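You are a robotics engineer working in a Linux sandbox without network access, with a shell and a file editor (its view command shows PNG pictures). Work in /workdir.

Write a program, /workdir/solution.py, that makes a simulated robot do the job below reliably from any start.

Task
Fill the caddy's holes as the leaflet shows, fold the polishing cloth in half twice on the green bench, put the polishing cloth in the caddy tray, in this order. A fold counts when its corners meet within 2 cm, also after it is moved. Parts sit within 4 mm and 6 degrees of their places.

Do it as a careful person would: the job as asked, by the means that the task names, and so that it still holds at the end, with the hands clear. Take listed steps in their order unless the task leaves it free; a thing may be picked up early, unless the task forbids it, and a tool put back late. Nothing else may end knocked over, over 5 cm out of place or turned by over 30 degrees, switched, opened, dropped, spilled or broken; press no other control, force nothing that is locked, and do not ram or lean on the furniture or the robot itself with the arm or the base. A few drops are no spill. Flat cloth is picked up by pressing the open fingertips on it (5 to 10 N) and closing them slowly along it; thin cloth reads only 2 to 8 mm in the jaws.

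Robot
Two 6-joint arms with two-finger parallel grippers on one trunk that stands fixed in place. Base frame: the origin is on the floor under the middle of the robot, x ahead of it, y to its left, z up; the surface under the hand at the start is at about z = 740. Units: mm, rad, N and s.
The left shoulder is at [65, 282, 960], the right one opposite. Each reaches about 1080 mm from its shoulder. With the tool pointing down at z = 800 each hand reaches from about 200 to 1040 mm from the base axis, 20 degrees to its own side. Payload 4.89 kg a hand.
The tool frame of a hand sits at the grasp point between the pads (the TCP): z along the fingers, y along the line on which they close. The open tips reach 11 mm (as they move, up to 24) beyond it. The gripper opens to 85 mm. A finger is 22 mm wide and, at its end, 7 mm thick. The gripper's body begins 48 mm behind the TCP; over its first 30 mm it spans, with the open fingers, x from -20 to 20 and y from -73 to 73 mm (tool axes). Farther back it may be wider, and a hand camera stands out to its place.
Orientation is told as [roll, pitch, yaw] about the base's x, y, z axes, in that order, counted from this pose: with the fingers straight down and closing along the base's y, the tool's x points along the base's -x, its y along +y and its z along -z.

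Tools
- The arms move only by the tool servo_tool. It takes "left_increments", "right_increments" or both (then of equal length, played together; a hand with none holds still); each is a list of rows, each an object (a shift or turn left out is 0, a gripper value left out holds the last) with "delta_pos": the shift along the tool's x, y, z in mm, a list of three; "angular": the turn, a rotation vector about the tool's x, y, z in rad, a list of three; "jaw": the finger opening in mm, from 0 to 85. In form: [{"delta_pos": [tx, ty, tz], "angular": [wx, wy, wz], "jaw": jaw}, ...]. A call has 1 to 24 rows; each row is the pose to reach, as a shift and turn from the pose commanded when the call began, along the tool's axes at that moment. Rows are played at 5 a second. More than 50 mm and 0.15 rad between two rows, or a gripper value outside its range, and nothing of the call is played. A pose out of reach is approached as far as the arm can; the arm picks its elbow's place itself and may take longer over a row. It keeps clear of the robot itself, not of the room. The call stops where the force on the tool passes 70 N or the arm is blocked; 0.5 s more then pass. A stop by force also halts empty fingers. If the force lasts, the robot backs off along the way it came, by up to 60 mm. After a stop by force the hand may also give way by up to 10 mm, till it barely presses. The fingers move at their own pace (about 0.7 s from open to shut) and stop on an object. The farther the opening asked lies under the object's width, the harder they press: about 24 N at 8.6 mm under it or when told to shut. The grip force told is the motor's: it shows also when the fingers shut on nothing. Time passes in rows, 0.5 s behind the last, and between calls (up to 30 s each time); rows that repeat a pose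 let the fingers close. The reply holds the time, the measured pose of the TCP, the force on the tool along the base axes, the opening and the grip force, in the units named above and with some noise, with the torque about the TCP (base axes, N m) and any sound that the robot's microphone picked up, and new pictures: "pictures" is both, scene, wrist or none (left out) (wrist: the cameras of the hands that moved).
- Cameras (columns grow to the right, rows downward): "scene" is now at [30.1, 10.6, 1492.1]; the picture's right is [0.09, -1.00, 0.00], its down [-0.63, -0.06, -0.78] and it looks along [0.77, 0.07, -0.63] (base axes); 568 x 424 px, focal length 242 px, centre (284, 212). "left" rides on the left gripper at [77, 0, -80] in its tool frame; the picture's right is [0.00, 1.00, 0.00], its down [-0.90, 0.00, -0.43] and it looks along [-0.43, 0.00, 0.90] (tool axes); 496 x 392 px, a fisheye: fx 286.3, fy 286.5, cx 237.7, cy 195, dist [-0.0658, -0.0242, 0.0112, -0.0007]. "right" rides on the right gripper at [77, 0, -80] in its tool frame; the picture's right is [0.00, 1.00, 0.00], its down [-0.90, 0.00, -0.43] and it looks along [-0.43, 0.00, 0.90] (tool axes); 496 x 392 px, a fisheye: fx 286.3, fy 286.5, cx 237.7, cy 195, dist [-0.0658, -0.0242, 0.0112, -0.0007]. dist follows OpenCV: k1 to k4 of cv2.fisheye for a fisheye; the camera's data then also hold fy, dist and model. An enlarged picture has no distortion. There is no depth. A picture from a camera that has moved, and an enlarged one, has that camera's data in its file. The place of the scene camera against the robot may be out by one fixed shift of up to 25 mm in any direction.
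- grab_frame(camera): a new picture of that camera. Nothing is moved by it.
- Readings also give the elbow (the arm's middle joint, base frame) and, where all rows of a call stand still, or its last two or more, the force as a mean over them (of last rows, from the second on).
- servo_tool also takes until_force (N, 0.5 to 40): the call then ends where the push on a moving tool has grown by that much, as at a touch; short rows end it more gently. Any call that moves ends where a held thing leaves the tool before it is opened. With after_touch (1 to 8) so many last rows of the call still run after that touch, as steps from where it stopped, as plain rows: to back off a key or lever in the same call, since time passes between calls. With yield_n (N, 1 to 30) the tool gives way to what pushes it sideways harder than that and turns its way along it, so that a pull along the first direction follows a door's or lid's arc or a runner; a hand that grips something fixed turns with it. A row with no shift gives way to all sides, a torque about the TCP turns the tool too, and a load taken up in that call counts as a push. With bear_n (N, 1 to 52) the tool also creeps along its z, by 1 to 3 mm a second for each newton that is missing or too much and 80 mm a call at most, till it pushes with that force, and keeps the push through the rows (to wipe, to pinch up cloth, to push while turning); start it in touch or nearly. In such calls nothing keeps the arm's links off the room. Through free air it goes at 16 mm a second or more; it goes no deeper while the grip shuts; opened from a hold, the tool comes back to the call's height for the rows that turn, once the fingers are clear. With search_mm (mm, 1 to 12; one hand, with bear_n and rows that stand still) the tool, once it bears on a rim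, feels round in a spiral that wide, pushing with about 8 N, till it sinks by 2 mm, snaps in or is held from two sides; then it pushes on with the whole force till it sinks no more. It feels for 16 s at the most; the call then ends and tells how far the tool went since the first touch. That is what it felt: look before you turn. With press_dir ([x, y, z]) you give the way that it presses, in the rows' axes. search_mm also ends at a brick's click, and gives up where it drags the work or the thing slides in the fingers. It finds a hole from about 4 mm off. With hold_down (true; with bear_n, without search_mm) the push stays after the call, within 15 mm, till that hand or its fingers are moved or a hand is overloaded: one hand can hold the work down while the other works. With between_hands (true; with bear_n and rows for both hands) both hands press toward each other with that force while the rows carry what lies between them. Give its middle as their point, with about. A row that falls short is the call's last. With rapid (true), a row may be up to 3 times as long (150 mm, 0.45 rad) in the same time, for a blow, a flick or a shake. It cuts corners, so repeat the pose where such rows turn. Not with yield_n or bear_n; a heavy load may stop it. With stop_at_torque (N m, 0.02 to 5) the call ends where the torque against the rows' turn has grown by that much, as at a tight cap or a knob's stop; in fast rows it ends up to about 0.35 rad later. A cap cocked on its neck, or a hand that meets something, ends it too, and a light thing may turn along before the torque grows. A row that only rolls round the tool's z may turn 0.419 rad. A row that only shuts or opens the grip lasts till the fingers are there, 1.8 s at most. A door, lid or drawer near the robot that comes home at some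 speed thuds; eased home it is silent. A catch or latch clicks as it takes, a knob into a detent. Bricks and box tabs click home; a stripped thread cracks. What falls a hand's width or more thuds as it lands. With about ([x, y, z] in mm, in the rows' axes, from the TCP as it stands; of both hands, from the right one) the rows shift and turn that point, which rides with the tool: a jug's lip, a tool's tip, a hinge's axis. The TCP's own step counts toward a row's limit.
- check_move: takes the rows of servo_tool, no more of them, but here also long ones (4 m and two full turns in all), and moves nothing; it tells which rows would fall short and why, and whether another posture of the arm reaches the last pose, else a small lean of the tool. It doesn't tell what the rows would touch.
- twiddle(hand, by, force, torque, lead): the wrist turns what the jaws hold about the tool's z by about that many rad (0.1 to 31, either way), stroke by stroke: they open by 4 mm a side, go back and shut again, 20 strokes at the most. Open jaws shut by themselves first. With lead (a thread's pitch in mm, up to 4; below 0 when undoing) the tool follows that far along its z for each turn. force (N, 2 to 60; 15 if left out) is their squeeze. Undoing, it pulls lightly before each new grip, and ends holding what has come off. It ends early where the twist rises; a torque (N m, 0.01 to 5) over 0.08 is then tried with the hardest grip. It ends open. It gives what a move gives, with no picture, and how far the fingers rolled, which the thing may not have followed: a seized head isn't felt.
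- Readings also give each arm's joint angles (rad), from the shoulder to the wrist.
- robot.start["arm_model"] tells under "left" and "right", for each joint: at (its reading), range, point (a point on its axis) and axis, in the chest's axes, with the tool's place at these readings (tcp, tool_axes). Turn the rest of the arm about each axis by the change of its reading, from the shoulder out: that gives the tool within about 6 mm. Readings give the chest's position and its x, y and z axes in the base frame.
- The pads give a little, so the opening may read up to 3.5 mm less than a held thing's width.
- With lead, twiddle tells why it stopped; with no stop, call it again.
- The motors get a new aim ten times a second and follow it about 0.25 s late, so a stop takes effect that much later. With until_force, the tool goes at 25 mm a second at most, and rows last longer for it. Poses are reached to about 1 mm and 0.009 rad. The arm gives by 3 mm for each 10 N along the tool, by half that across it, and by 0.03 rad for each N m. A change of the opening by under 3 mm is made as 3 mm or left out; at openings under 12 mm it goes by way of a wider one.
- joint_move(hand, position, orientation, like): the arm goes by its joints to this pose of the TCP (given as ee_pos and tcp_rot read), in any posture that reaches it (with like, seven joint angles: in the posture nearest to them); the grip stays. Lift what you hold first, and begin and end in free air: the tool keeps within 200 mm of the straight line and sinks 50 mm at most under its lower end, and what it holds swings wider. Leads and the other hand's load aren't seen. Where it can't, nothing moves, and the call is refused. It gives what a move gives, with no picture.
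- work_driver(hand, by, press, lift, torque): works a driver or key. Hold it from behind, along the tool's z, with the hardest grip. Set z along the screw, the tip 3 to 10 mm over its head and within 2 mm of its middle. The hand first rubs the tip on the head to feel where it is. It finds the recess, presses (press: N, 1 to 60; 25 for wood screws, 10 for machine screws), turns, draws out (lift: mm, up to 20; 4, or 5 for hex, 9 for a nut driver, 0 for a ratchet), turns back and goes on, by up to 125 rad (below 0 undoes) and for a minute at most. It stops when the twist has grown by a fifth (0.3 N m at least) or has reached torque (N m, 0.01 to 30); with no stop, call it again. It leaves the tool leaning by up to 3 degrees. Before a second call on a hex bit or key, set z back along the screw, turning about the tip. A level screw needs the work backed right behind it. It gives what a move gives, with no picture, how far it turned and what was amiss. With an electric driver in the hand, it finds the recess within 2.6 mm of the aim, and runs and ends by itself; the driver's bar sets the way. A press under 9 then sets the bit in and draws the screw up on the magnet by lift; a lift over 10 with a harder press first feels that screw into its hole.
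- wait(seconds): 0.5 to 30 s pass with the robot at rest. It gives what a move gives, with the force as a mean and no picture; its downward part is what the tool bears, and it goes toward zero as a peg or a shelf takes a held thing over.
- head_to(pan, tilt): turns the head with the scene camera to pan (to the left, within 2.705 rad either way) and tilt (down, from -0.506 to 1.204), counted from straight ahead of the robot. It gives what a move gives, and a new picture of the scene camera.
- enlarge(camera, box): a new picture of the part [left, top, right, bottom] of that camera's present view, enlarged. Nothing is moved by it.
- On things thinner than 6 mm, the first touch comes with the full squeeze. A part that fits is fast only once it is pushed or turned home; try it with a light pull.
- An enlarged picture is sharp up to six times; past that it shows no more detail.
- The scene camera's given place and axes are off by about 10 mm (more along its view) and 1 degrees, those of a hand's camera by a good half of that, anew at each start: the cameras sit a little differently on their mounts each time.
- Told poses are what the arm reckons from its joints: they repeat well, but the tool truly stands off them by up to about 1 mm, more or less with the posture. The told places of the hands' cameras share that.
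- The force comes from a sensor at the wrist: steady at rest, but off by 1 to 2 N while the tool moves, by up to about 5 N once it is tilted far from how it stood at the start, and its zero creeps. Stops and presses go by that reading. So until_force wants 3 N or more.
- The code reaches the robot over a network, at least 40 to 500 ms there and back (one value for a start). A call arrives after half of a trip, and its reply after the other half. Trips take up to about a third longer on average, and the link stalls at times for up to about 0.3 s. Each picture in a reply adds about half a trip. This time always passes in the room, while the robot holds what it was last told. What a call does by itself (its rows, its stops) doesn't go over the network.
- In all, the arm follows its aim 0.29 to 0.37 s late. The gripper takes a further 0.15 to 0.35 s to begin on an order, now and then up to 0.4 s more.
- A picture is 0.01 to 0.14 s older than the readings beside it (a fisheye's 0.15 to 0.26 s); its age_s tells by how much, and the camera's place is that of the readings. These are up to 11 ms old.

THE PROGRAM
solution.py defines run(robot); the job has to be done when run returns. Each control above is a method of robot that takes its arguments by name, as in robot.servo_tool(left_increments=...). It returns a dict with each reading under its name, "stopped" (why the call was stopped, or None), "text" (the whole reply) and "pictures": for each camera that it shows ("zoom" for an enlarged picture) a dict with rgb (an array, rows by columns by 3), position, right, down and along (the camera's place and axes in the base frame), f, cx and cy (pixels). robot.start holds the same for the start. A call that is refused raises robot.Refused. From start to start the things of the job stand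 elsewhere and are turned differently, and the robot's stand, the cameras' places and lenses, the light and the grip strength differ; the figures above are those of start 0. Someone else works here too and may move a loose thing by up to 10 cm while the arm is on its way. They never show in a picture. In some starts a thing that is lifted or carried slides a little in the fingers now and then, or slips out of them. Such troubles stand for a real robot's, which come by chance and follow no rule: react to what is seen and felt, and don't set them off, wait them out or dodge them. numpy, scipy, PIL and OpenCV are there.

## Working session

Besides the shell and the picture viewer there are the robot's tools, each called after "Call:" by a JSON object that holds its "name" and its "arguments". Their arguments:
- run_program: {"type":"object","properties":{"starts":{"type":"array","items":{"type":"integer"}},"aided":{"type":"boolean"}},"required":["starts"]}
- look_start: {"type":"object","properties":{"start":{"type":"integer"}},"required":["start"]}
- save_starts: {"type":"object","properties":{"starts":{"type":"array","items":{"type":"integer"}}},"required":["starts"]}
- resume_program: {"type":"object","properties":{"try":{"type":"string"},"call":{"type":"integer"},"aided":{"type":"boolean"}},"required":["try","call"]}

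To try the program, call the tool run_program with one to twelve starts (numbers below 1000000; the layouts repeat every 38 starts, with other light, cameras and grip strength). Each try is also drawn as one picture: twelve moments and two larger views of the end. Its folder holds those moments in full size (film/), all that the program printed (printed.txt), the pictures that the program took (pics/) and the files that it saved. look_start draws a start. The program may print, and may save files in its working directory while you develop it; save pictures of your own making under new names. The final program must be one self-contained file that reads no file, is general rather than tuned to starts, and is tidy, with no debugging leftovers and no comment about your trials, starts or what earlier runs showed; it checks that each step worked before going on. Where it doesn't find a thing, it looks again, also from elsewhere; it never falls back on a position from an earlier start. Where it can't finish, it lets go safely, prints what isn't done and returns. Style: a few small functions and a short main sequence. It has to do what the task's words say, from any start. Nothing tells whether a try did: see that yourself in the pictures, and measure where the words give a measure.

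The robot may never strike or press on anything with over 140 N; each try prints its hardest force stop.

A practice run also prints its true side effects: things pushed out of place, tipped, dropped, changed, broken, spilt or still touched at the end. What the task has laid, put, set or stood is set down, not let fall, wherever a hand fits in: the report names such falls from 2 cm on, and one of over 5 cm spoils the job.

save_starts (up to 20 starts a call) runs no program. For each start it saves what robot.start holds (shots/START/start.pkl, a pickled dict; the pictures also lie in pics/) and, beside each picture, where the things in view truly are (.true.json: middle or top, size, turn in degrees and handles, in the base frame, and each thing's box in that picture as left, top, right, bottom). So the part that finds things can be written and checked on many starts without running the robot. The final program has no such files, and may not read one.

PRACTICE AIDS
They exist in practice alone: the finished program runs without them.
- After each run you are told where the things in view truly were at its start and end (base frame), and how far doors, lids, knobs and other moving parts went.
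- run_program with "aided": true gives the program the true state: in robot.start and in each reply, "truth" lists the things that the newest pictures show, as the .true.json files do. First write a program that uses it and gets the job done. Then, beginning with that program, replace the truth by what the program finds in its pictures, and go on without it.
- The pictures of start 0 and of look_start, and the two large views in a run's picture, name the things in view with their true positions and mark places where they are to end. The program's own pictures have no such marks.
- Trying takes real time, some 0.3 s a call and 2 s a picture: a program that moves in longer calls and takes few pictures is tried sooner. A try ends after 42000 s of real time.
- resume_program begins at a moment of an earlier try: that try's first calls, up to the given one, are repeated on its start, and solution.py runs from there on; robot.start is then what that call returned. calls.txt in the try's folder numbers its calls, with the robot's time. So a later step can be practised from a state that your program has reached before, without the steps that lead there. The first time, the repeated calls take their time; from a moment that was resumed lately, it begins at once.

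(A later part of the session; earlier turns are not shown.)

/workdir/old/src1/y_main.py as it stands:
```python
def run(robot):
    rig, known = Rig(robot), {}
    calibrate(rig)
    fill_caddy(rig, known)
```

```bash
cd /workdir && ls && wc -l src/*.py && cat src/g_cloth.py
```

```text
__pycache__
build.sh
dev
last.sh
lg.sh
old
pics
runs
shots
solution.py
src
start0
view
zl.sh
zs.sh
   71 src/a_head.py
   59 src/b_models.py
  135 src/c_view.py
   66 src/d_calib.py
   20 src/e1.py
   22 src/e2.py
  176 src/e_rig.py
   70 src/exp_base.py
  304 src/f_parts.py
  582 src/g_cloth.py
    7 src/x1.py
   17 src/x2.py
   27 src/x3.py
   37 src/x4.py
   19 src/x5.py
   31 src/x6.py
    6 src/x7.py
   18 src/x8.py
   12 src/x9.py
   35 src/x_base.py
    9 src/y_main.py
   98 src/z_dev.py
 1821 total
# ---------------------------------------------------------------- seeing the cloth

CLOTH = 297.0  # its side
HEM = 20  # an edge is held this far from its corner
SPLAY = 0.12  # of two hands side by side, to keep their wrists apart

# hems: where the left hand and the right would hold the corner's edges, with x into the cloth;
# flat: if the corner is dog-eared, the corner as it would lie without that
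Corner = namedtuple("Corner", "p inward doubt hems flat", defaults=(0, None, None))
Sheet = namedtuple("Sheet", "outline corners cover")  # cover: the share of the whole cloth's area
Site = namedtuple("Site", "front right points")  # the free part of the bench, and the caddy


def largest(mask):
    """The largest connected part of a mask."""
    count, labels, stats, _ = cv2.connectedComponentsWithStats(mask)
    if count < 2:
        raise Trouble("there is nothing to be seen")
    return labels == 1 + stats[1:, cv2.CC_STAT_AREA].argmax()


def margins(points):
    """How far work on the cloth keeps from these points of the caddy and its parts."""
    return np.where(points[:, 2] > BENCH + 70, 110, 50)


def find_site(scene):
    """The bench's front edge, and how near to the caddy a hand may work."""
    top = largest(tidy(scene.bare | scene.cloth, 7))
    front = np.median([MAP_POINTS[column.argmax(), 0, 0] for column in top.T if column.sum() > 60])
    points = obstacles(scene._replace(cloth=0 * scene.cloth))
    return Site(front - 4, max((points[:, 1] + margins(points)).max(), -90), points)


def corner_at(outline, i, doubt):
    def around(*steps):
        return outline.take(np.add(i, steps), 0, mode="wrap")

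    hems = {}
    for hand, side in SIDE.items():
        before, spot, after = around(side * HEM - 16, side * HEM, side * HEM + 16)
        hems[hand] = Pose(spot, turn(heading(after - before) + np.pi / 2))
    a, b, c, d = around(-80, -35, 35, 80)
    u, v, flat = unit(b - a), unit(c - d), None
    if doubt >= 40 and np.cross(u, v)[2] < -0.93:
        meeting = b + u * np.cross(c - b, v)[2] / np.cross(u, v)[2] - 2 * (u + v)
        flat = Corner(meeting, -unit(u + v)) if norm(meeting - outline[i]) < 24 else None
    return Corner(outline[i], unit(np.cross(UP, (around(20, 35) - around(-20, -35)).sum(0))), doubt, hems, flat)


def corners_of(outline):
    """The pointed places of an outline. The less one is like a flat corner of the cloth, the more doubt."""
    def angle(span):
        a, b = (np.roll(outline, k, 0) - outline for k in (span, -span))
        return np.degrees(np.arctan2(np.cross(b, a)[:, 2], (a * b).sum(1))) % 360

    near, middle, far = angle(10), angle(25), angle(45)
    corners = []
    for i in np.argsort(near + middle):
        if middle[i] < 145 and all(norm(outline[i] - other.p) > 30 for other in corners):
            doubt = (max(near[i] - 104, 0) + max(middle[i] - 98, 0) + 0.5 * max(far[i] - 96, 0)
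                     + 0.3 * max(85 - middle[i], 0))
            corners.append(corner_at(outline, i, doubt))
    return corners


def sheet_in(view, centre, site):
    """The cloth as this picture shows it over the bench around centre."""
    cells = 330
    over_bench = centre[0] + np.arange(-cells, cells + 1)[:, None] > site.front + 5
    yellow = colours(view.plan(centre, cells, 1.0), np.where(over_bench, 0.2, 0.4))[1]
    contours = cv2.findContours(tidy(yellow, 3), cv2.RETR_EXTERNAL, cv2.CHAIN_APPROX_NONE)[0]
    contour = max(contours, key=cv2.contourArea, default=None)
    if contour is None or cv2.contourArea(contour) < 2000:
        raise Trouble("the cloth is not to be seen")
    points = gaussian_filter1d(contour[:, 0, ::-1] - float(cells), 1.5, axis=0, mode="wrap")
    arc = np.r_[0, np.cumsum(norm(np.diff(points, axis=0), axis=1))]
    outline = centre + np.stack([np.interp(np.arange(arc[-1]), arc, c) for c in (*points.T, 0 * arc)], 1)
    return Sheet(outline, corners_of(outline), cv2.contourArea(contour) / CLOTH ** 2)


def lookout(hand, target):
    """A pose from which the hand's camera sees all round the target, as squarely as the arm allows."""
    yaw = arm_plane(hand, tool(target))[0]
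    for tilt in np.arange(0, 0.9, 0.05):
        pose = tool(target, yaw, 0.2 - tilt)
        pose = Pose(pose.at((26, 0, -430)), pose.R)
        if reaches(hand, pose):
            break
    return pose


def see_cloth(rig, site, hand, centre):
    """Looks down on the cloth, and again from elsewhere unless it lies around centre."""
    for _ in range(3):
        centre = xyz(centre, BENCH + 2)
        rig.move({**aside(rig), hand: [lookout(hand, centre)]})
        sheet = sheet_in(rig.view(hand), centre, site)
        SHEET(rig, sheet)
        before, centre = centre, (sheet.outline.min(0) + sheet.outline.max(0)) / 2
        if norm(centre - before) < 100:
            break
    return sheet


def corner_near(sheet, point, within):
    near = [corner for corner in sheet.corners if norm((corner.p - point)[:2]) < within]
    CLOSE(point, near)
    if not near:
        raise Trouble("a corner of the cloth is not where it should be")
    return min(near, key=lambda corner: corner.doubt + norm(corner.p - point))


def corner_in(view, site, point, within):
    return corner_near(sheet_in(view, xyz(point, BENCH + 2), site), point, within)


def see_folded(rig, site, hand, frame, length):
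    """Checks that the cloth lies as a neat oblong, half of its side along the frame's x and this share of it
    along y. Gives the sheet, and the frame at the oblong's corner."""
    sheet = see_cloth(rig, site, hand, frame.at((CLOTH / 4, length * CLOTH / 2, 0)))
    angle = np.radians(cv2.minAreaRect(sheet.outline[:, :2].astype(np.float32))[2])
    R = frame.R @ turn(wrap(4 * (angle - heading(frame.R[:, 0]))) / 4)
    sides = np.ptp(sheet.outline @ R, axis=0)[:2] / CLOTH
    LOG('OBLONG',*sides,sheet.cover,sheet.cover/sides.prod(),*(sides*CLOTH))
    if np.abs(sides - (0.5, length)).max() > 0.08 or sheet.cover < 0.88 * sides.prod():
        raise Trouble("the cloth does not lie neatly folded")
    return sheet, Pose(R @ (sheet.outline @ R).min(0), R)


def flattened(edge):
    return {hand: corner.flat or corner for hand, corner in edge.items()}


def chord(edge):
    return norm(edge["left"].p - edge["right"].p)


def is_neat(edge, width, within, doubt):
    """Whether an edge lies at its full width, between two flat corners."""
    LOG('NEAT',chord(edge),*[c.doubt for c in edge.values()])
    return abs(chord(edge) - width) < within and max(corner.doubt for corner in edge.values()) < doubt


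def edge_in(views, site, frame, width, within):
    """The two corners, by hand, of the flat edge that lies along the frame's y."""
    edge = flattened({hand: corner_in(view, site, frame.at((0, SIDE[hand] * width / 2, 0)), within)
                      for hand, view in zip(HANDS, views)})
    LOG('FREE',*[frame.local(c.p) for c in edge.values()])
    if not is_neat(edge, width, 22, 60):
        raise Trouble("the cloth's edge does not lie flat")
    return edge


def frame_of(edge):
    left, right = edge["left"].p, edge["right"].p
    return Pose(xyz((left + right) / 2, BENCH), turn(heading(left - right) - np.pi / 2))


def corner_of(frame):
    return Corner(frame.p, unit(frame.R @ (1, 1, 0)))


# ---------------------------------------------------------------- taking hold of the cloth

# drift: how far the hand moves along its y for each mm by which the jaws close
Pinch = namedtuple("Pinch", "pose opening drift")
TIP = np.array([0, 0, tips(0)])


def holders(rig):
    return [hand for hand in HANDS if 0.7 < rig.width(hand) < 12]


def aside(rig):
    """Routes that take the empty hands out of the way."""
    return {hand: [parked(hand)] for hand in HANDS if hand not in holders(rig)}


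def behind(corner, inset, height=3):
    """The pose of a hand over a corner's bisector, closing across it."""
    return tool(xyz(corner.p + inset * corner.inward, BENCH + height) + TIP, heading(corner.inward))


def tip_pinch(hand, corner, deeper=0):
    """Takes just the tip, and so a single corner even from a heap."""
    return Pinch(behind(corner, 4 + deeper), 44, 0)


def hem_pinch(hand, corner, deeper=0):
    """Rucks up the edge beside a corner against the inner finger, which stands still.
    Held so, the cloth hangs flat and can be turned over."""
    hem = corner.hems[hand]
    yaw = heading(hem.R[:, 0]) - SIDE[hand] * np.pi / 2
    return Pinch(tool(hem.at((21 + deeper, 0, 1)) + TIP, yaw), 30, SIDE[hand] / 2)


def can_pinch(site, hand, pinch):
    return (reaches(hand, pinch.pose.shifted(20 * UP)) and pinch.pose.p[0] > site.front + 24
            and clearance(hand, pinch.pose, pinch.opening, site.points) > 4)


def hover(rig, routes, step=45, jaw=None):
    """Takes hands through two poses each, while any other empty hand gets out of the way."""
    rig.move({**{hand: route * 2 for hand, route in aside(rig).items()}, **routes}, step, jaw)


def close_look(rig, hand, corner):
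    """A picture from right over a corner."""
    hover(rig, {hand: [leaned(hand, behind(corner, 45, height)) for height in (170, 85)]})
    return rig.view(hand)


def pinch_up(rig, site, hand, corner, style, depths=(0, 6, 12)):
    """Presses the open fingertips on a corner and closes them slowly; deeper, if that misses.
    Gives the corner as it showed from close by."""
    for deeper in depths:
        with contextlib.suppress(Trouble):  # a corner that stands up may not show as one from here
            corner = corner_in(close_look(rig, hand, corner), site, corner.p, 30)
        pose, opening, drift = style(hand, corner, deeper)
        rig.move({hand: [leaned(hand, pose.shifted(30 * UP))]}, 20, jaw=opening)
        rig.move({hand: [pose]}, 5, until_force=6)
        for _ in range(5):
            width = rig.width(hand)
            closing = [{"jaw": float(jaw), "delta_pos": [0, drift * (width - jaw), 0]}
                       for jaw in [*np.arange(width - 4, 2, -4), 0, 0, 0, 0]]
            if not rig.rows({hand: [{}] * 4 + closing}, bear_n=7)["stopped"]:
                break
        rig.rows({hand: [{"delta_pos": [0, 0, -5]}] * 2})
        if hand in holders(rig):
            return corner
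        rig.jaws([hand], [30, 30])
    raise Trouble("the fingers have missed the cloth")


def slide(rig, frame, goal, spots):
    """Presses open fingertips on these spots of the cloth's frame, and turns and slides the frame to the goal."""
    yaw = -heading(goal.R[:, 0] @ frame.R) / 2

    def over(*heights):
        return {hand: [leaned(hand, tool(xyz(frame.at(spot), BENCH + z + tips(60)), yaw)) for z in heights]
                for hand, spot in spots.items()}

    hover(rig, over(130, 25), 35, 60)
    rig.move(over(0), 3, until_force=4)
    rig.rows({hand: [{}] * 8 for hand in spots}, bear_n=5)
    goal = Pose(xyz(goal.p, frame.p[2]), goal.R)
    rig.move({hand: [joined(goal, relative(frame, rig.pose(hand)))] for hand in spots}, 7, bear_n=5)
    rig.rise(spots, 110)


def slide_edge_out(rig, site, frame, width, overhang):
    """Slides the cloth till the edge along the frame's y juts out over the bench's front.
    Gives that edge, as if it did not droop, and the front."""
    aparts = {hand: side * (width / 2 - 55) for hand, side in SIDE.items()} if width == CLOTH else {"left": 0}
    hover(rig, {hand: [tool(frame.at((55, y, z)) + TIP) for z in (170, 110)] for hand, y in aparts.items()}, jaw=60)
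    edge = edge_in(rig.views(aparts) * 2, site, frame, width, 30)
    goal = Pose(np.array([site.front - overhang, site.right + 185, BENCH]), np.eye(3))
    slide(rig, frame_of(edge), goal, {hand: (55, y, 0) for hand, y in aparts.items()})
    edge = {hand: Pose(goal.at((0, side * chord(edge) / 2, 2)), goal.R) for hand, side in SIDE.items()}
    fronts = []
    for corner, view in zip(edge.values(), rig.views(aparts) * 2):
        corner_in(view, site, corner.at((6, 0, 0)), 22)
        fronts.append(front_in(view, site, corner.p[1]))
    LOG('JUT',site.front,*fronts)
    return edge, np.mean(fronts)


def slide_out(rig, site, frame, length, goal, within):
    """Turns and slides the folded cloth till its frame is at the goal. Gives that frame."""
    for _ in range(4):
        sheet, frame = see_folded(rig, site, "left", frame, length)
        if (np.abs([*(goal.p - frame.p)[:2], heading(goal.R[:, 0] @ frame.R)]) < (within, 20, 0.15)).all():
            return frame
        slide(rig, frame, goal, {"left": frame.local(sheet.outline.mean(0))})
        frame = goal
    raise Trouble("the cloth does not slide to the bench's edge")


def front_in(view, site, y):
    """The bench's front edge as a picture from close by shows it."""
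    bare = tidy(colours(view.plan(np.array([site.front, y, BENCH]), 120, 1.0))[0], 5)[108:132]
    return site.front - 12 + np.median([column.argmax() for column in bare.T if column[-1]] or [12])


def slanted(hand, tip, angle, tilt):
    """A hand's pose with the fingers closing along the heading angle, and tilted to point that way."""
    R = turn(angle) @ turn(-tilt, (0, 1, 0)) @ tool(UP, -SIDE[hand] * np.pi / 2, -SPLAY).R
    return Pose(tip - R @ TIP, R)


def scoop(hand, brink):
    """The openings and poses in which the lower finger runs along the bench's face, in under a corner,
    swings it up from where it droops, and stays while the jaws close."""
    way = [(70, -12, 65, 130), (70, -12, 65, -28), (70, -3.5, 65, -28), (70, -3.5, 0, -28),
           (70, -4, 0, -16), (70, -6, 0, -10), (70, -7, 0, -3)] + [(jaw, -5, 0, 3) for jaw in range(70, -1, -7)]
    for tilt in np.arange(0.9, 0.55, -0.05):
        R = slanted(hand, brink, 0, tilt).R
        stops = [(jaw, Pose(brink + (x, SIDE[hand] * y, z) + R @ (0, SIDE[hand] * jaw / 2, -tips(jaw)), R))
                 for jaw, x, y, z in way]
        if not cramped(hand, stops[0][1]):
            break
    return stops


def clamp(rig, corners, brinks):
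    """Takes corners, or stacks of them, by their faces at these points of the bench's edge."""
    scoops = {hand: scoop(hand, brinks[hand]) for hand in corners}
    for first, last, step in ((0, 2, 35), (2, 4, 8), (4, 8, 4)):
        rig.move({hand: [pose for _, pose in stops[first:last]] for hand, stops in scoops.items()}, step, jaw=70)
        if first == 2: [TIPS(rig, hand) for hand in corners]
    rig.rows({hand: [row(rig.pose(hand), pose, jaw) for jaw, pose in stops[8:]] for hand, stops in scoops.items()})
    rig.jaws(corners, [0] * 3)
    [TIPS(rig, hand) for hand in corners]
    for hand, corner in corners.items():
        if hand not in holders(rig):
            raise Trouble("the fingers have missed the cloth")
        rig.grips[hand] = relative(rig.pose(hand), corner)


def release(rig, hands, opening=30):
    if hands:
        rig.jaws(hands, [opening] * 2)
        rig.move({hand: [leaned(hand, Pose(rig.pose(hand).at((0, 0, -50)) + z * UP, rig.pose(hand).R))
                         for z in (0, 100)] for hand in hands}, 20)


# ---------------------------------------------------------------- spreading the cloth

def span_of(poses):
    return norm(poses["left"].at(TIP) - poses["right"].at(TIP))


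def abreast(centre, span, angle, yaws=None, tilt=0):
    """Both hands' poses, with the fingertips span apart on a line square to the heading angle."""
    across = turn(angle)[:, 1] * span / 2
    headings = [angle] * 2 if yaws is None else yaws + np.radians([90, -90])
    return {hand: leaned(hand, slanted(hand, centre + side * across, own, tilt))
            for (hand, side), own in zip(SIDE.items(), headings)}


def together(stops):
    return {hand: [stop[hand] for stop in stops] for hand in stops[0]}


def hoist_route(site, poses, span):
    """The way up to where the cloth hangs free, on which the hands keep their distance."""
    left, right = (poses[hand].at(TIP) for hand in HANDS)
    start = np.r_[(left + right) / 2 + 110 * UP, wrap(heading(left - right) - np.pi / 2),
                  [angles(hand, poses[hand])[2] for hand in HANDS]]
    end = np.r_[site.front + 25, site.right + 160, BENCH + CLOTH + 30, np.radians([0, -90, 90])]
    return [abreast(q[:3], span, q[3], q[4:]) for q in np.linspace(start, end, 5)]


def walk(rig, frame, span, way, step=30, tilt=0, **options):
    """Takes the fingertips abreast through the (x, z) of a frame."""
    stops = [abreast(frame.at((x, 0, z)), span, heading(frame.R[:, 0]), tilt=tilt) for x, z in way]
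    return rig.move(together(stops), step, **options)


def hang(rig, site, wanted=0):
    """Hangs the cloth from both hands, which part to the wanted span if it allows. Gives the span."""
    span = min(span_of(rig.poses()) - 6, 335)
    rig.move(together(hoist_route(site, rig.poses(), span)), 35)
    if span < wanted:
        middle = Pose(np.mean([pose.at(TIP) for pose in rig.poses().values()], 0), np.eye(3))
        taut = walk(rig, middle, wanted, [(0, 0)], 2, until_force=3)
        span = span_of(rig.poses()) - 12 * taut
        LOG('SPAN',span,taut)
    ZOOM(rig, (site.front + 20, site.right + 165, BENCH + 170), 190)
    return span


def lay_by_two(rig, site, span):
    """Lowers the cloth before the bench and draws it up over the edge, so that its lowest corners trail."""
    frame = Pose(np.array([site.front, site.right + max(span / 2, 150), BENCH]), np.eye(3))
    end = 325 if span < CLOTH else 265
    walk(rig, frame, span, ((-80, CLOTH + 20), (-80, 150), (end - 140, 150), (end, 10)))


def lay_by_one(rig, site, hand):
    """Hangs the cloth from one hand, so that it falls open, and trails it over the edge and across the bench."""
    middle = np.array([site.front, site.right + 220, BENCH]) + TIP
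    way = [rig.pose(hand).shifted(150 * UP)]
    way += [tool(middle + (x, y * SIDE[hand], z), -SIDE[hand] * np.pi / 2)
            for x, y, z in ((-60, -150, 430), (-60, -150, 320), (150, -130, 310), (270, 150, 50), (290, 180, 10))]
    rig.move(aside(rig))
    rig.move({hand: [leaned(hand, stop) for stop in way]}, 35)


def set_down(rig, site):
    """Lays the cloth on the bench if it is held up, and lifts the hands clear."""
    release(rig, [hand for hand in HANDS if hand not in holders(rig) or rig.pose(hand).p[2] < BENCH + 60])
    if len(holders(rig)) == 2:
        lay_by_two(rig, site, hang(rig, site))
    elif holders(rig):
        lay_by_one(rig, site, *holders(rig))
    release(rig, holders(rig))


def open_edge(sheet, site):
    """The two near corners, by hand, if the cloth lies more or less open."""
    edges = [(np.inf, {})]
    for a, b in itertools.permutations(sheet.corners, 2):
        edge, ahead = {"left": a, "right": b}, unit(np.cross(a.p - b.p, UP))
        short = abs(CLOTH - norm(a.p - b.p))
        if (sheet.cover > 0.62 and short < 70 and ahead[0] > 0.5 and ((sheet.outline - a.p) @ ahead).min() > -35
                and all(can_pinch(site, hand, hem_pinch(hand, edge[hand])) for hand in HANDS)):
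            edges.append((a.doubt + b.doubt + 2 * short, edge))
    return min(edges, key=lambda edge: edge[0])[1]


def smooth(rig, corner):
    """One fingertip holds the cloth down while the other strokes a dog ear out."""
    hand = "left" if corner.inward[1] < 0 else "right"
    pose = min((spun(behind(corner, 35, 0), angle) for angle in (-np.pi / 2, np.pi / 2)), key=lambda pose: twist(hand, pose))
    pose = spun(pose, 0.06, np.cross(UP, corner.inward), TIP)
    LOG('SMOOTH',corner.p,corner.inward*100)
    hover(rig, {hand: [leaned(hand, pose.shifted(z * UP)) for z in (120, 30)]}, jaw=0)
    rig.move({hand: [leaned(hand, pose)]}, 4, until_force=4)
    outward = -corner.inward @ rig.pose(hand).R
    rig.rows({hand: [{}] * 4 + [{"jaw": jaw, "delta_pos": (jaw / 2 * outward).tolist()}
                                for jaw in (*range(12, 37, 4), 36, 36)]}, bear_n=4)
    TIPS(rig, hand)
    rig.rise([hand], 90)


def candidates(rig, sheet):
    """Places for the free hand; first those likeliest to be true corners, the sharp ones that have trailed."""
    corners = sorted(sheet.corners, key=lambda corner: corner.doubt + 0.5 * corner.p[0])
    if not holders(rig):
        return corners + [corner_at(sheet.outline, i, np.inf) for i in range(0, len(sheet.outline), 20)]
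    held = rig.pose(*holders(rig)).p
    if sheet.cover > 0.55:
        corners.sort(key=lambda corner: corner.doubt + 0.2 * corner.p[0] + 0.5 * abs(norm(corner.p - held) - 280))
    if corners and norm(corners[0].p - held) > 380:  # folded right along its diagonal, two corners would lie as one
        tip = norm(sheet.outline - corners[0].p, axis=1).argmin()
        return [corner_at(sheet.outline, (tip + k) % len(sheet.outline), np.inf) for k in (-60, 60)] + corners
    return corners


def next_corner(rig, site, sheet, hand):
    """The best place that the free hand can take without meeting the other one."""
    for corner in candidates(rig, sheet):
        pinch = tip_pinch(hand, corner)
        stops = [{**rig.poses(), hand: pose} for pose in (pinch.pose, behind(corner, 45, 85))]
        stops += hoist_route(site, stops[0], span_of(stops[0]) - 6)
        if can_pinch(site, hand, pinch) and (not holders(rig) or min(apart(stop, pinch.opening) for stop in stops) > 12):
            return corner
    if not holders(rig):
        raise Trouble("the cloth is out of reach")


def hand_over(rig, site, sheet, hand, doubts):
    """The free hand takes the corner that has trailed, the cloth is laid out anew, and the surer corner is kept."""
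    if corner := next_corner(rig, site, sheet, hand):
        doubts[hand] = min(pinch_up(rig, site, hand, corner, tip_pinch).doubt, 200)
    if len(holders(rig)) == 2:
        lay_by_two(rig, site, hang(rig, site, CLOTH - 42))
        keeper, loser = sorted(HANDS, key=doubts.get)
        doubts[keeper] += 60  # a corner that is held for long gets twisted
        release(rig, [loser])
    elif corner or doubts[holders(rig)[0]] < np.inf:
        lay_by_one(rig, site, *holders(rig))
        doubts[holders(rig)[0]] += 0 if corner else np.inf
    else:  # even trailed towards it, the cloth has stayed out of the free hand's reach
        release(rig, holders(rig))


def spread(rig, site, centre):
    """Works hand over hand till the cloth is open, then lays it out by an edge till it lies flat.
    Gives the frame in the middle of its near edge."""
    doubts, lays = {}, 0
    for _ in range(18):
        free = [hand for hand in HANDS if hand not in holders(rig)]
        hand = free[0 if centre[1] > -60 else -1]
        sheet = see_cloth(rig, site, hand, centre)
        if edge := open_edge(sheet, site):
            release(rig, holders(rig))
            if sheet.cover > 0.75 and is_neat(flattened(edge), CLOTH, 14, 40):
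                for ear in filter(None, (corner.flat for corner in sheet.corners)):
                    smooth(rig, ear)
                return frame_of(flattened(edge))
        lays = lays + 1 if edge and lays < 2 else 0  # a tuck that outlasts two of these has to be hung out
        if lays:
            for hand, corner in edge.items():
                pinch_up(rig, site, hand, corner, hem_pinch)
            lay_by_two(rig, site, hang(rig, site))
            release(rig, HANDS)
        else:
            hand_over(rig, site, sheet, hand, doubts)
        centre = (site.front + 180, site.right + 190) if lays or holders(rig) else sheet.outline.mean(0)
    raise Trouble("the cloth does not come to lie flat")


# ---------------------------------------------------------------- folding the cloth

def fold(rig, site, frame, width, overhang):
    """Hangs the cloth by the corners of the edge along the frame's y, draws half of it onto the bench, aslant,
    and lays the held corners on the free ones. Gives the frame between them."""
    edge, front = slide_edge_out(rig, site, frame, width, overhang)
    clamp(rig, edge, {hand: np.array([front, corner.p[1] - 11 * SIDE[hand], BENCH]) for hand, corner in edge.items()})
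    span = hang(rig, site) + 3
    frame = Pose(np.array([site.front + 105, site.right + 60 + width / 2, BENCH]), turn(-np.pi / 6))
    walk(rig, frame, span, ((-235, CLOTH + 20), (-235, 215), (105, 215), (170, 165), (120, 155)), 25)
    frame = frame_of(edge_in(rig.views(HANDS), site, frame, width, 60))
    walk(rig, frame, span, [(82, 103), (50, 57)], 15, tilt=0.6)
    free = edge_in(rig.views(HANDS), site, frame, width, 25)
    frame, half = frame_of(free), (chord(edge) + chord(free)) / 4
    rig.move({hand: [leaned(hand, holding(Pose(frame.at((x, side * half, z)), frame.R), rig.grips[hand]))
                     for x, z in ((14, 33), (2, 16))] for hand, side in SIDE.items()}, 10)
    [TIPS(rig, hand) for hand in HANDS]
    release(rig, HANDS, 12)
    return frame


def fold_twice(rig, site, frame):
    """Gives the frame at the stack of all four corners."""
    frame = fold(rig, site, frame, CLOTH, 13)
    end_on = Pose(np.array([site.front + 30, site.right + 185 + CLOTH / 4, BENCH]), turn(-np.pi / 2))
    frame = slide_out(rig, site, Pose(frame.at((0, -CLOTH / 2, 0)), frame.R), 1, end_on, 20)
    frame = fold(rig, site, Pose(frame.at((CLOTH / 4, 0, -2)), frame.R @ turn(np.pi / 2)), CLOTH / 2, 21)
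    return Pose(frame.at((0, CLOTH / 4, 0)), frame.R @ turn(-np.pi / 2))


# ---------------------------------------------------------------- stowing the cloth

def tray_route(site, caddy, grip):
    """The right hand's way of trailing the folded cloth along that diagonal of the tray which suits best."""
    options = []
    for angle, skew, steeper in itertools.product((45, 135, 225, 315), (0, -12, 12), (0, 0.2, 0.4, 0.55)):
        frame = joined(caddy, Pose(np.array(TRAY), turn(np.radians(angle + skew))))
        way = [holding(Pose(frame.at((x, 0, z)), frame.R), grip) for x, z in ((75, 240), (85, 195), (0, 110), (-92, 12))]
        way = [spun(pose, steeper, frame.R[:, 1], (0, 0, tips(0))) for pose in way]
        route = [leaned("right", pose) for pose in way]
        gap = min(clearance("right", pose, 18, site.points) for pose in route)
        options.append((max(12 - gap, 0) + 5 * steeper + abs(skew) / 8 + twist("right", route[-1])
                        + 20 * sum(not reaches("right", pose) for pose in route + way[-1:]), route, angle, skew, steeper, gap))
    LOG('TRAY',*[(round(o[0],1),*o[2:]) for o in sorted(options, key=lambda o: o[0])[:1]])
    return min(options, key=lambda option: option[0])[1]


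def stow(rig, site, caddy, frame):
    """Takes the folded cloth by its four corners and lays it in the tray."""
    goal = Pose(np.array([site.front - 33, site.right + 100, BENCH]), turn(-0.94))
    stack = corner_of(slide_out(rig, site, frame, 0.5, goal, 5))
    front = front_in(close_look(rig, "right", stack), site, stack.p[1])
    clamp(rig, {"right": Pose(stack.p, turn(heading(stack.inward)))},
          {"right": xyz(stack.p + (front - stack.p[0]) / stack.inward[0] * stack.inward, BENCH)})
    route = tray_route(site, caddy, rig.grips["right"])
    here = rig.pose("right")
    lift = [here.shifted(x * stack.inward + z * UP) for x, z in ((0, 30), (100, 180), (100, 340))]
    rig.move({"right": [leaned("right", pose) for pose in lift + [route[0].shifted(100 * UP)]]}, 35)
    ZOOM(rig, route[0].p, 160)
    rig.move({"right": route}, 20)
    release(rig, ["right"], 18)
    ZOOM(rig, caddy.at(TRAY), 110)


def check_stowed(rig, site, caddy):
    sheet = see_folded(rig, site, "right", Pose(caddy.at(TRAY - xyz((CLOTH, CLOTH)) / 4), caddy.R), 0.5)[0]
    LOG('STOWED',np.abs(caddy.local(sheet.outline) - TRAY)[:, :2].max())
    if np.abs(caddy.local(sheet.outline) - TRAY)[:, :2].max() > 108:
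        raise Trouble("the cloth does not lie within the tray")


def pack_cloth(rig, known):
    for _ in range(2):
        scene = survey(rig, known, ())
        site = find_site(scene)
        site = site._replace(front=front_in(rig.view("left"), site, site.right + 170))
        LOG('SITE',*site[:2]);_pickle.dump((tuple(site),tuple(scene.places[CADDY.name])),open('site.pkl','wb'))
        try:
            frame = fold_twice(rig, site, spread(rig, site, MAP_POINTS[largest(scene.cloth)].mean(0)))
            stow(rig, site, survey(rig, known, ()).places[CADDY.name], frame)
            return check_stowed(rig, site, survey(rig, known, ()).places[CADDY.name])
        except Trouble as trouble:
            print(f"Trying again: {trouble}")
            set_down(rig, site)
    raise Trouble("the cloth does not lie folded in the tray")
```

```bash
cd /workdir && python3 dev/story.py 079 2>&1 | cut -c1-1500
```

```text
1: (thud#72) [#72 stopped in row 8 (right hand): the held th] [#104 the cork block is not in the jaws] 
   SITE#132(528,-90) s.18 l0 one s.51 r? s.48 r1 sp255 s.52 l? s.49 r0 s.36 l1 sp253 s.77 n(291,8,34) F#219 n(291,0,18) n(271,35,0) [#242 the cloth's edge does not lie flat] 
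   SITE#251(528,-90) s.98 n(289,25,13) F#253 n(289,21,0) n(291,7,12) n(290,0,12) fold<171 60> s.23 s.44 s.62 ob(1.82,.46,.74) [#288 the cloth does not lie neatly folded] one [#295 Not done: the cloth does not lie folded in]
3: [#55 the beeswax jar is not in the jaws] 
   SITE#115(526,-90) s.19 l0 one s.29 r2 s.41 l1x l1 s.81 n(292,39,29) F#165 n(292,18,17) n(287,0,0) n(287,0,0) fold<2 4> s.5 s.5 slide<2 4> F#203 n(140,0,4) (reach#209) [#220 the fingers have missed the cloth] 
   SITE#225(526,-90) s.5 l0 one s.38 r2 s.45 l1 s.86 n(294,4,29) F#272 n(296,0,14) n(287,0,3) n(287,0,2) fold<6 3> s.5 s.5 slide<6 4> F#310 n(139,0,0) n(146,12,20) n(145,0,6) fold<27> s.27 s.27 slide<29> stow<19 6> s.38 ob(.52,.99,.72) [#371 the cloth does not lie neatly folded] [#373 Not done: the cloth does not lie folded in]
4: [#21 stopped in row 4 (right hand): the held th] (thud#55) [#55 stopped in row 6 (right hand): the held th] (reach#71) (reach#72) (reach#73) (reach#74) (reach#75) (thud#104) [#104 stopped in row 6 (right hand): the held th] 
   SITE#198(528,-90) s.18 l0 one s.41 r2 s.31 l3 sp254 s.89 n(290,18,30) F#248 n(289,6,19) n(281,0,0) n(277,0,14) fold<2 4> s.51 s.51 slide<1 5> F#286 n(147,4,3) (reach#292) [#294 a corner of the cloth is not where it shou] one 
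   SITE#304(528,-90) s.51 l? one s.35 r3 s.61 l0 sp254 s.66 r? s.58 l3 s.52 r0w30 r0 sp254 s.77 n(232,34,19) L2x L2 R1x R1 s.71 L3x L3 R0 s.67 l1 one [#459 stopped in row 16 (left hand): the held th] [#461 Not done: the cloth does not lie folded in]
9: 
   SITE#105(578,-90) s.27 l0 one s.48 r? s.48 r1x r1w2 sp254 s.64 L3 R2 s.86 n(284,7,0) F#186 n(282,0,17) n(287,8,7) n(287,9,0) fold<6 3> s.5 s.5 slide<6 4> F#225 n(143,25,0) n(146,1,7) n(146,0,4) fold<6> s.26 s.25 slide<8> stow<8> s.25 STOWED#286:92.
11: [#38 stopped in row 8 (right hand): the held th] [#138 stopped in row 6 (right hand): the held th] 
   SITE#185(526,-90) s.19 l0w36 l0 one s.35 r2 s.38 l1 s.38 r2 sp254 s.45 l? s.35 l3 sp254 s.8 n(290,26,0) F#277 n(288,18,0) n(270,0,10) [#300 the cloth's edge does not lie flat] 
   SITE#309(526,-90) s.99 n(288,32,0) F#316 n(287,29,15) n(290,19,4) n(292,7,0) fold<10 6> s.51 s.51 slide<10 7> F#354 n(148,24,3) (reach#360) [#362 a corner of the cloth is not where it shou] one [#369 Not done: the cloth does not lie folded in]
22: 
   SITE#103(529,-90) s.19 l2 one s.37 r0 s.31 l3 sp255 s.84 n(262,28,24) L2w5 R1 s.78 n(261,23,14) L3 R0 s.89 n(291,0,19) F#197 n(288,22,0) n(286,18,0) n(288,2,0) fold<10 9> s.51 s.51 slide<9 8> F#235 n(147,7,3) (reach#241) [#252 the fingers have missed the cloth] 
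   SITE#257(529,-90) s.5 l3 one s.51 r0 s.53 r3x r3 sp254 s.71 L1 R0 s.83 n(292,0,4) F#332 n(290,0,0) [#349 the fingers have missed the cloth] [#351 Not done: the cloth does not lie folded in]
23: 
   SITE#150(528,-90) s.2 l2w40 l2 one s.38 r0 s.41 r3 sp254 s.61 l?w3 s.42 r2w31 r2 sp255 s.35 l3 s.84 n(289,9,25) F#239 n(289,0,15) n(282,6,6) n(281,0,0) fold<1 10> s.5 s.5 slide<1 11> F#277 n(143,0,2) (reach#283) [#285 a corner of the cloth is not where it shou] one 
   SITE#295(527,-90) s.5 l0 one s.41 r1 s.49 r2w42 r2 s.39 l1 sp254 s.78 n(287,0,4) F#359 n(288,0,0) n(278,6,3) n(280,0,5) fold<12 10> s.49 s.49 slide<11 10> F#398 n(146,0,0) (reach#402) (reach#403) (reach#404) [#406 a corner of the cloth is not where it shou] one [#413 Not done: the cloth does not lie folded in]
24: 
   SITE#110(527,-86) s.2 l2 one s.4 r? s.43 r3 sp254 s.04 s.07 s.78 [#156 the cloth is out of reach] 
   SITE#161(527,-86) s.04 [#163 the cloth is out of reach] [#165 Not done: the cloth does not lie folded in]
26: [#70 the cork block is not where it was] 
   SITE#98(527,-90) s.19 l0w28 l0 one s.51 r? s.51 r1 sp254 s.62 l? s.47 r0 s.35 l1w9 sp253 s.67 L2w8 R3 s.74 L1w5 R0 s.82 n(288,17,14) F#231 n(287,11,0) n(275,0,1) [#255 a corner of the cloth is not where it shou] 
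   SITE#264(527,-90) s.98 n(286,0,14) F#276 n(285,0,0) n(284,30,0) n(285,39,0) fold<16 2> s.51 s.51 slide<16 1> F#314 n(145,0,2) (reach#320) [#322 a corner of the cloth is not where it shou] one [#329 Not done: the cloth does not lie folded in]
31: [#86 the beeswax jar is not in the jaws] 
   SITE#137(627,-64) s.2 l0 one s.32 r2 s.32 r1 sp255 s.56 l2 sp254 s.62 L3 R0w8 s.67 L2 R1w3 s.74 l3x l3 one s.45 r1 s.45 l0 s.81 n(245,0,22) L3 R0 s.72 L2 R1 s.65 l3x l3 one s.38 r1 s.49 r2 sp254 s.69 l? s.54 r3 sp255 s.49 l2 sp255 s.55 r? [#424 the cloth does not come to lie flat] 
   SITE#429(627,-63) s.38 l3 one s.43 r1 s.47 l0 sp255 s.49 s.5 l? one s.37 r1 s.55 l0x l0 sp254 s.55 r? s.42 l1 sp255 s.4 r0w8 sp254 s.7 L2x L2 R3 s.81 n(289,20,0) F#597 n(291,5,18) n(281,0,8) n(279,8,31) fold<5 4> s.5 s.5 slide<5 5> F#635 n(145,0,10) (reach#639) (reach#640) (reach#641) [#643 a corner of the cloth is not where it shou] one [#650 Not done: the cloth does not lie folded in]
```

```bash
cd /workdir && cat src/a_head.py src/e_rig.py src/y_main.py
```

```text
"""Packs the polishing kit: four parts go into the caddy's holes, then the cloth is spread,
folded twice and laid in the tray. Lengths are in mm, angles in rad, in the base frame."""
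import contextlib
import itertools
from collections import namedtuple

import cv2
import numpy as np
from scipy.ndimage import gaussian_filter1d
from scipy.optimize import least_squares
from scipy.spatial.transform import Rotation

BENCH = 740.0
HANDS = ("left", "right")
SIDE = {"left": 1, "right": -1}
UP = np.array([0.0, 0.0, 1.0])
norm = np.linalg.norm


class Trouble(Exception):
    """A step did not work."""


# ---------------------------------------------------------------- geometry

class Pose(namedtuple("Pose", "p R")):
    """A position and a rotation matrix."""

    def at(self, points):
        return np.asarray(points, float) @ self.R.T + self.p

    def local(self, points):
        return (points - self.p) @ self.R

    def shifted(self, by):
        return Pose(self.p + by, self.R)


def joined(outer, inner):
    return Pose(outer.at(inner.p), outer.R @ inner.R)


def relative(outer, pose):
    return Pose(outer.local(pose.p), outer.R.T @ pose.R)


def turn(angle, axis=UP):
    return Rotation.from_rotvec(angle * np.asarray(axis, float)).as_matrix()


def xyz(point, z=0.0):
    return np.array([point[0], point[1], z], float)


def unit(v):
    return v / (norm(v, axis=-1, keepdims=True) + 1e-9)


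def heading(v):
    return np.arctan2(v[1], v[0])


def wrap(angle):
    return (angle + np.pi) % (2 * np.pi) - np.pi


def tool(point, yaw=0.0, pitch=0.0):
    """A hand's pose. With no yaw and pitch the fingers point down and close along y."""
    return Pose(np.array(point, float), turn(yaw) @ turn(np.pi + pitch, (0, 1, 0)))


# ---------------------------------------------------------------- the arms

def arm_plane(hand, pose):
    """The heading of the plane in which the arm lies, how far the arm is stretched (at most 817)
    and the way from the wrist to the joint before it."""
    wrist = pose.at((0, 0, -242)) - (60, 420 * SIDE[hand], 960)
    azimuth = heading(wrist) + SIDE[hand] * np.arcsin(134 / max(norm(wrist[:2]), 134))
    lateral = turn(azimuth)[:, 1]
    link = -100 * unit(np.cross(pose.R[:, 2], lateral))
    return azimuth, norm(wrist + link + 134 * SIDE[hand] * lateral), link


def angles(hand, pose):
    """Roll, pitch and yaw of a hand; the yaw is the one that the wrist gets to without winding up."""
    roll, pitch, yaw = Rotation.from_matrix(pose.R @ tool(UP).R.T).as_euler("xyz")
    azimuth = arm_plane(hand, pose)[0]
    return np.array([roll, pitch, azimuth + wrap(yaw - azimuth)])


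def orientation(roll_pitch_yaw):
    return Rotation.from_euler("xyz", roll_pitch_yaw).as_matrix() @ tool(UP).R


def twist(hand, pose):
    """How far the wrist is turned from its middle."""
    return abs(wrap(heading(-pose.R[:, 0]) - arm_plane(hand, pose)[0]))


def cramped(hand, pose):
    """Whether the wrist is so near to its shoulder that the arm would meet the trunk."""
    return norm(pose.at((0, 0, -242))[:2] - (60, 420 * SIDE[hand])) < 295


def reaches(hand, pose):
    return arm_plane(hand, pose)[1] < 803 and twist(hand, pose) < 2.7 and not cramped(hand, pose)


def leaned(hand, pose):
    """The pose, leant about the fingertips as little as the arm's reach requires."""
    axis = turn(arm_plane(hand, pose)[0])[:, 1] * (1 if cramped(hand, pose) else -1)
    for lean in np.arange(0, 0.9, 0.03):
        leant = spun(pose, lean, axis, (0, 0, tips(0))).shifted(11 * np.sin(lean) * UP)
        if arm_plane(hand, leant)[1] < 803 and not cramped(hand, leant):
            break
    return leant


def tips(jaw):
    """How far the fingertips reach beyond the TCP."""
    return 24 - 13 * (jaw / 85) ** 3


def body(hand, pose, jaw):
    """A hand with its camera and wrist, taken as a few balls: (centres, radii)."""
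    end = tips(jaw)
    balls = np.array([(0, 0, -242, 56), (0, 0, -242, 54), (0, 0, -170, 45), (0, 0, -115, 42), (0, 0, -72, 24),
                      (86, 0, -98, 34)]
                     + [(x, side * y, z, r) for side in (-1, 1) for x, y, z, r in (
                         (-6, jaw / 2 + 4, end - 5, 5), (6, jaw / 2 + 4, end - 5, 5),
                         (0, jaw / 2 + 9, end - 25, 12), (0, jaw / 2 + 16, end - 50, 18), (0, 48, -66, 22))])
    centres = pose.at(balls[:, :3])
    centres[0] += arm_plane(hand, pose)[2]
    return centres, balls[:, 3]


def clearance(hand, pose, jaw, points):
    """The least gap between a hand and the points."""
    centres, radii = body(hand, pose, jaw)
    return (norm(centres[:, None] - points, axis=2).min(1) - radii).min()


def apart(poses, jaw):
    """The least gap between the two hands or, as seen from above, between a wrist and the other arm."""
    (a, radii), (b, _) = (body(hand, poses[hand], jaw) for hand in HANDS)
    arms = np.r_[np.linspace(a[1], (65, 282, 0), 16) - b[1], np.linspace(b[1], (65, -282, 0), 16) - a[1]]
    return min((norm(a[:, None] - b, axis=2) - radii - radii[:, None]).min(), norm(arms[:, :2], axis=1).min() - 110)


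def steps(routes, step):
    """The hands' poses at short, common steps along their routes."""
    stops = np.array([[np.r_[pose.p, angles(hand, pose)] for pose in route]
                      for hand, route in routes.items()]).swapaxes(0, 1)
    path = []
    for a, b in zip(stops, stops[1:]):
        count = max(norm((b - a)[:, :3], axis=1).max() / step, np.abs(b - a)[:, 3:].sum(1).max() / 0.14)
        path += list(np.linspace(a, b, int(count) + 2)[1:])
    return [{hand: Pose(q[:3], orientation(q[3:])) for hand, q in zip(routes, stop)} for stop in path]


def row(base, pose, jaw):
    change = relative(base, pose)
    return {"delta_pos": change.p.tolist(), "angular": Rotation.from_matrix(change.R).as_rotvec().tolist(),
            **({} if jaw is None else {"jaw": float(jaw)})}


class Rig:
    """The robot, with its latest readings."""

    def __init__(self, robot):
        self.robot, self.now = robot, dict(robot.start)
        self.mounts = {hand: np.zeros(6) for hand in HANDS}
        self.grips = {}

    def call(self, control, **arguments):
        try:
            reply = getattr(self.robot, control)(**arguments)
        except self.robot.Refused as refusal:
            raise Trouble(f"the robot refused: {refusal}") from refusal
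        self.now.update(reply)
        return reply

    def pose(self, hand):
        return Pose(np.array(self.now[hand + "_ee_pos"], float), orientation(self.now[hand + "_tcp_rot"]))

    def poses(self):
        return {hand: self.pose(hand) for hand in HANDS}

    def width(self, hand):
        return self.now[hand + "_grip_width"]

    def holds(self, hand):
        return self.now[hand + "_gripper_force"] > 5 and self.width(hand) > 0.7

    def rows(self, rows, **options):
        return self.call("servo_tool", **{hand + "_increments": rows[hand] for hand in rows}, **options)

    def jaws(self, hands, openings, **options):
        self.rows({hand: [{"jaw": float(w)} for w in openings] for hand in hands}, **options)

    def move(self, routes, step=45, jaw=None, **options):
        """Takes the hands in step through their lists of poses. Tells whether a touch ended the move."""
        loaded = [hand for hand in routes if jaw is None and self.holds(hand)]
        bases = self.poses()
        path = steps({hand: [bases[hand], *route] for hand, route in routes.items()}, step)
        while path:
            leg = path[:24]
            rows = {hand: [row(bases[hand], stop[hand], jaw) for stop in leg] for hand in routes}
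            stopped = self.rows(rows, **options)["stopped"]
            if not stopped:
                bases, path = leg[-1], path[24:]
            elif "left the tool" in stopped and all(map(self.holds, loaded)):  # loose cloth has slid off a finger
                bases = self.poses()
                done = np.argmin([sum(norm(stop[hand].p - bases[hand].p) for hand in routes) for stop in leg])
                path = path[max(done, 1):]
            elif "until_force" in options:
                return True
            else:
                raise Trouble(stopped)
        return False

    def rise(self, hands, by, step=30):
        self.move({hand: [self.pose(hand).shifted(by * UP)] for hand in hands}, step)

    def views(self, hands):
        """Pictures from these hands' cameras, taken once they are at rest."""
        pictures = self.rows({hand: [{}] for hand in hands}, pictures="wrist")["pictures"]
        return [View(pictures[hand], self.mounts[hand]) for hand in hands]

    def view(self, hand):
        return self.views([hand])[0]


def parked(hand):
    return tool((540, 520 * SIDE[hand], 1120))


def approach(rig, poses, jaw=85):
    """Brings open hands down to these poses from above; a hand that has none gets out of the way."""
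    routes = {hand: [parked(hand)] * 2 for hand in HANDS}
    for hand, pose in poses.items():
        here = rig.pose(hand).p
        above = pose.shifted(0.25 * (here - pose.p))
        routes[hand] = [Pose(xyz(above.p, max(above.p[2], BENCH + 190)), pose.R), pose]
    rig.move(routes, jaw=jaw)


def run(robot):
    rig, known = Rig(robot), {}
    try:
        calibrate(rig)
        fill_caddy(rig, known)
        pack_cloth(rig, known)
    except Trouble as trouble:
        print(f"Not done: {trouble}")
    rig.move(aside(rig))
```

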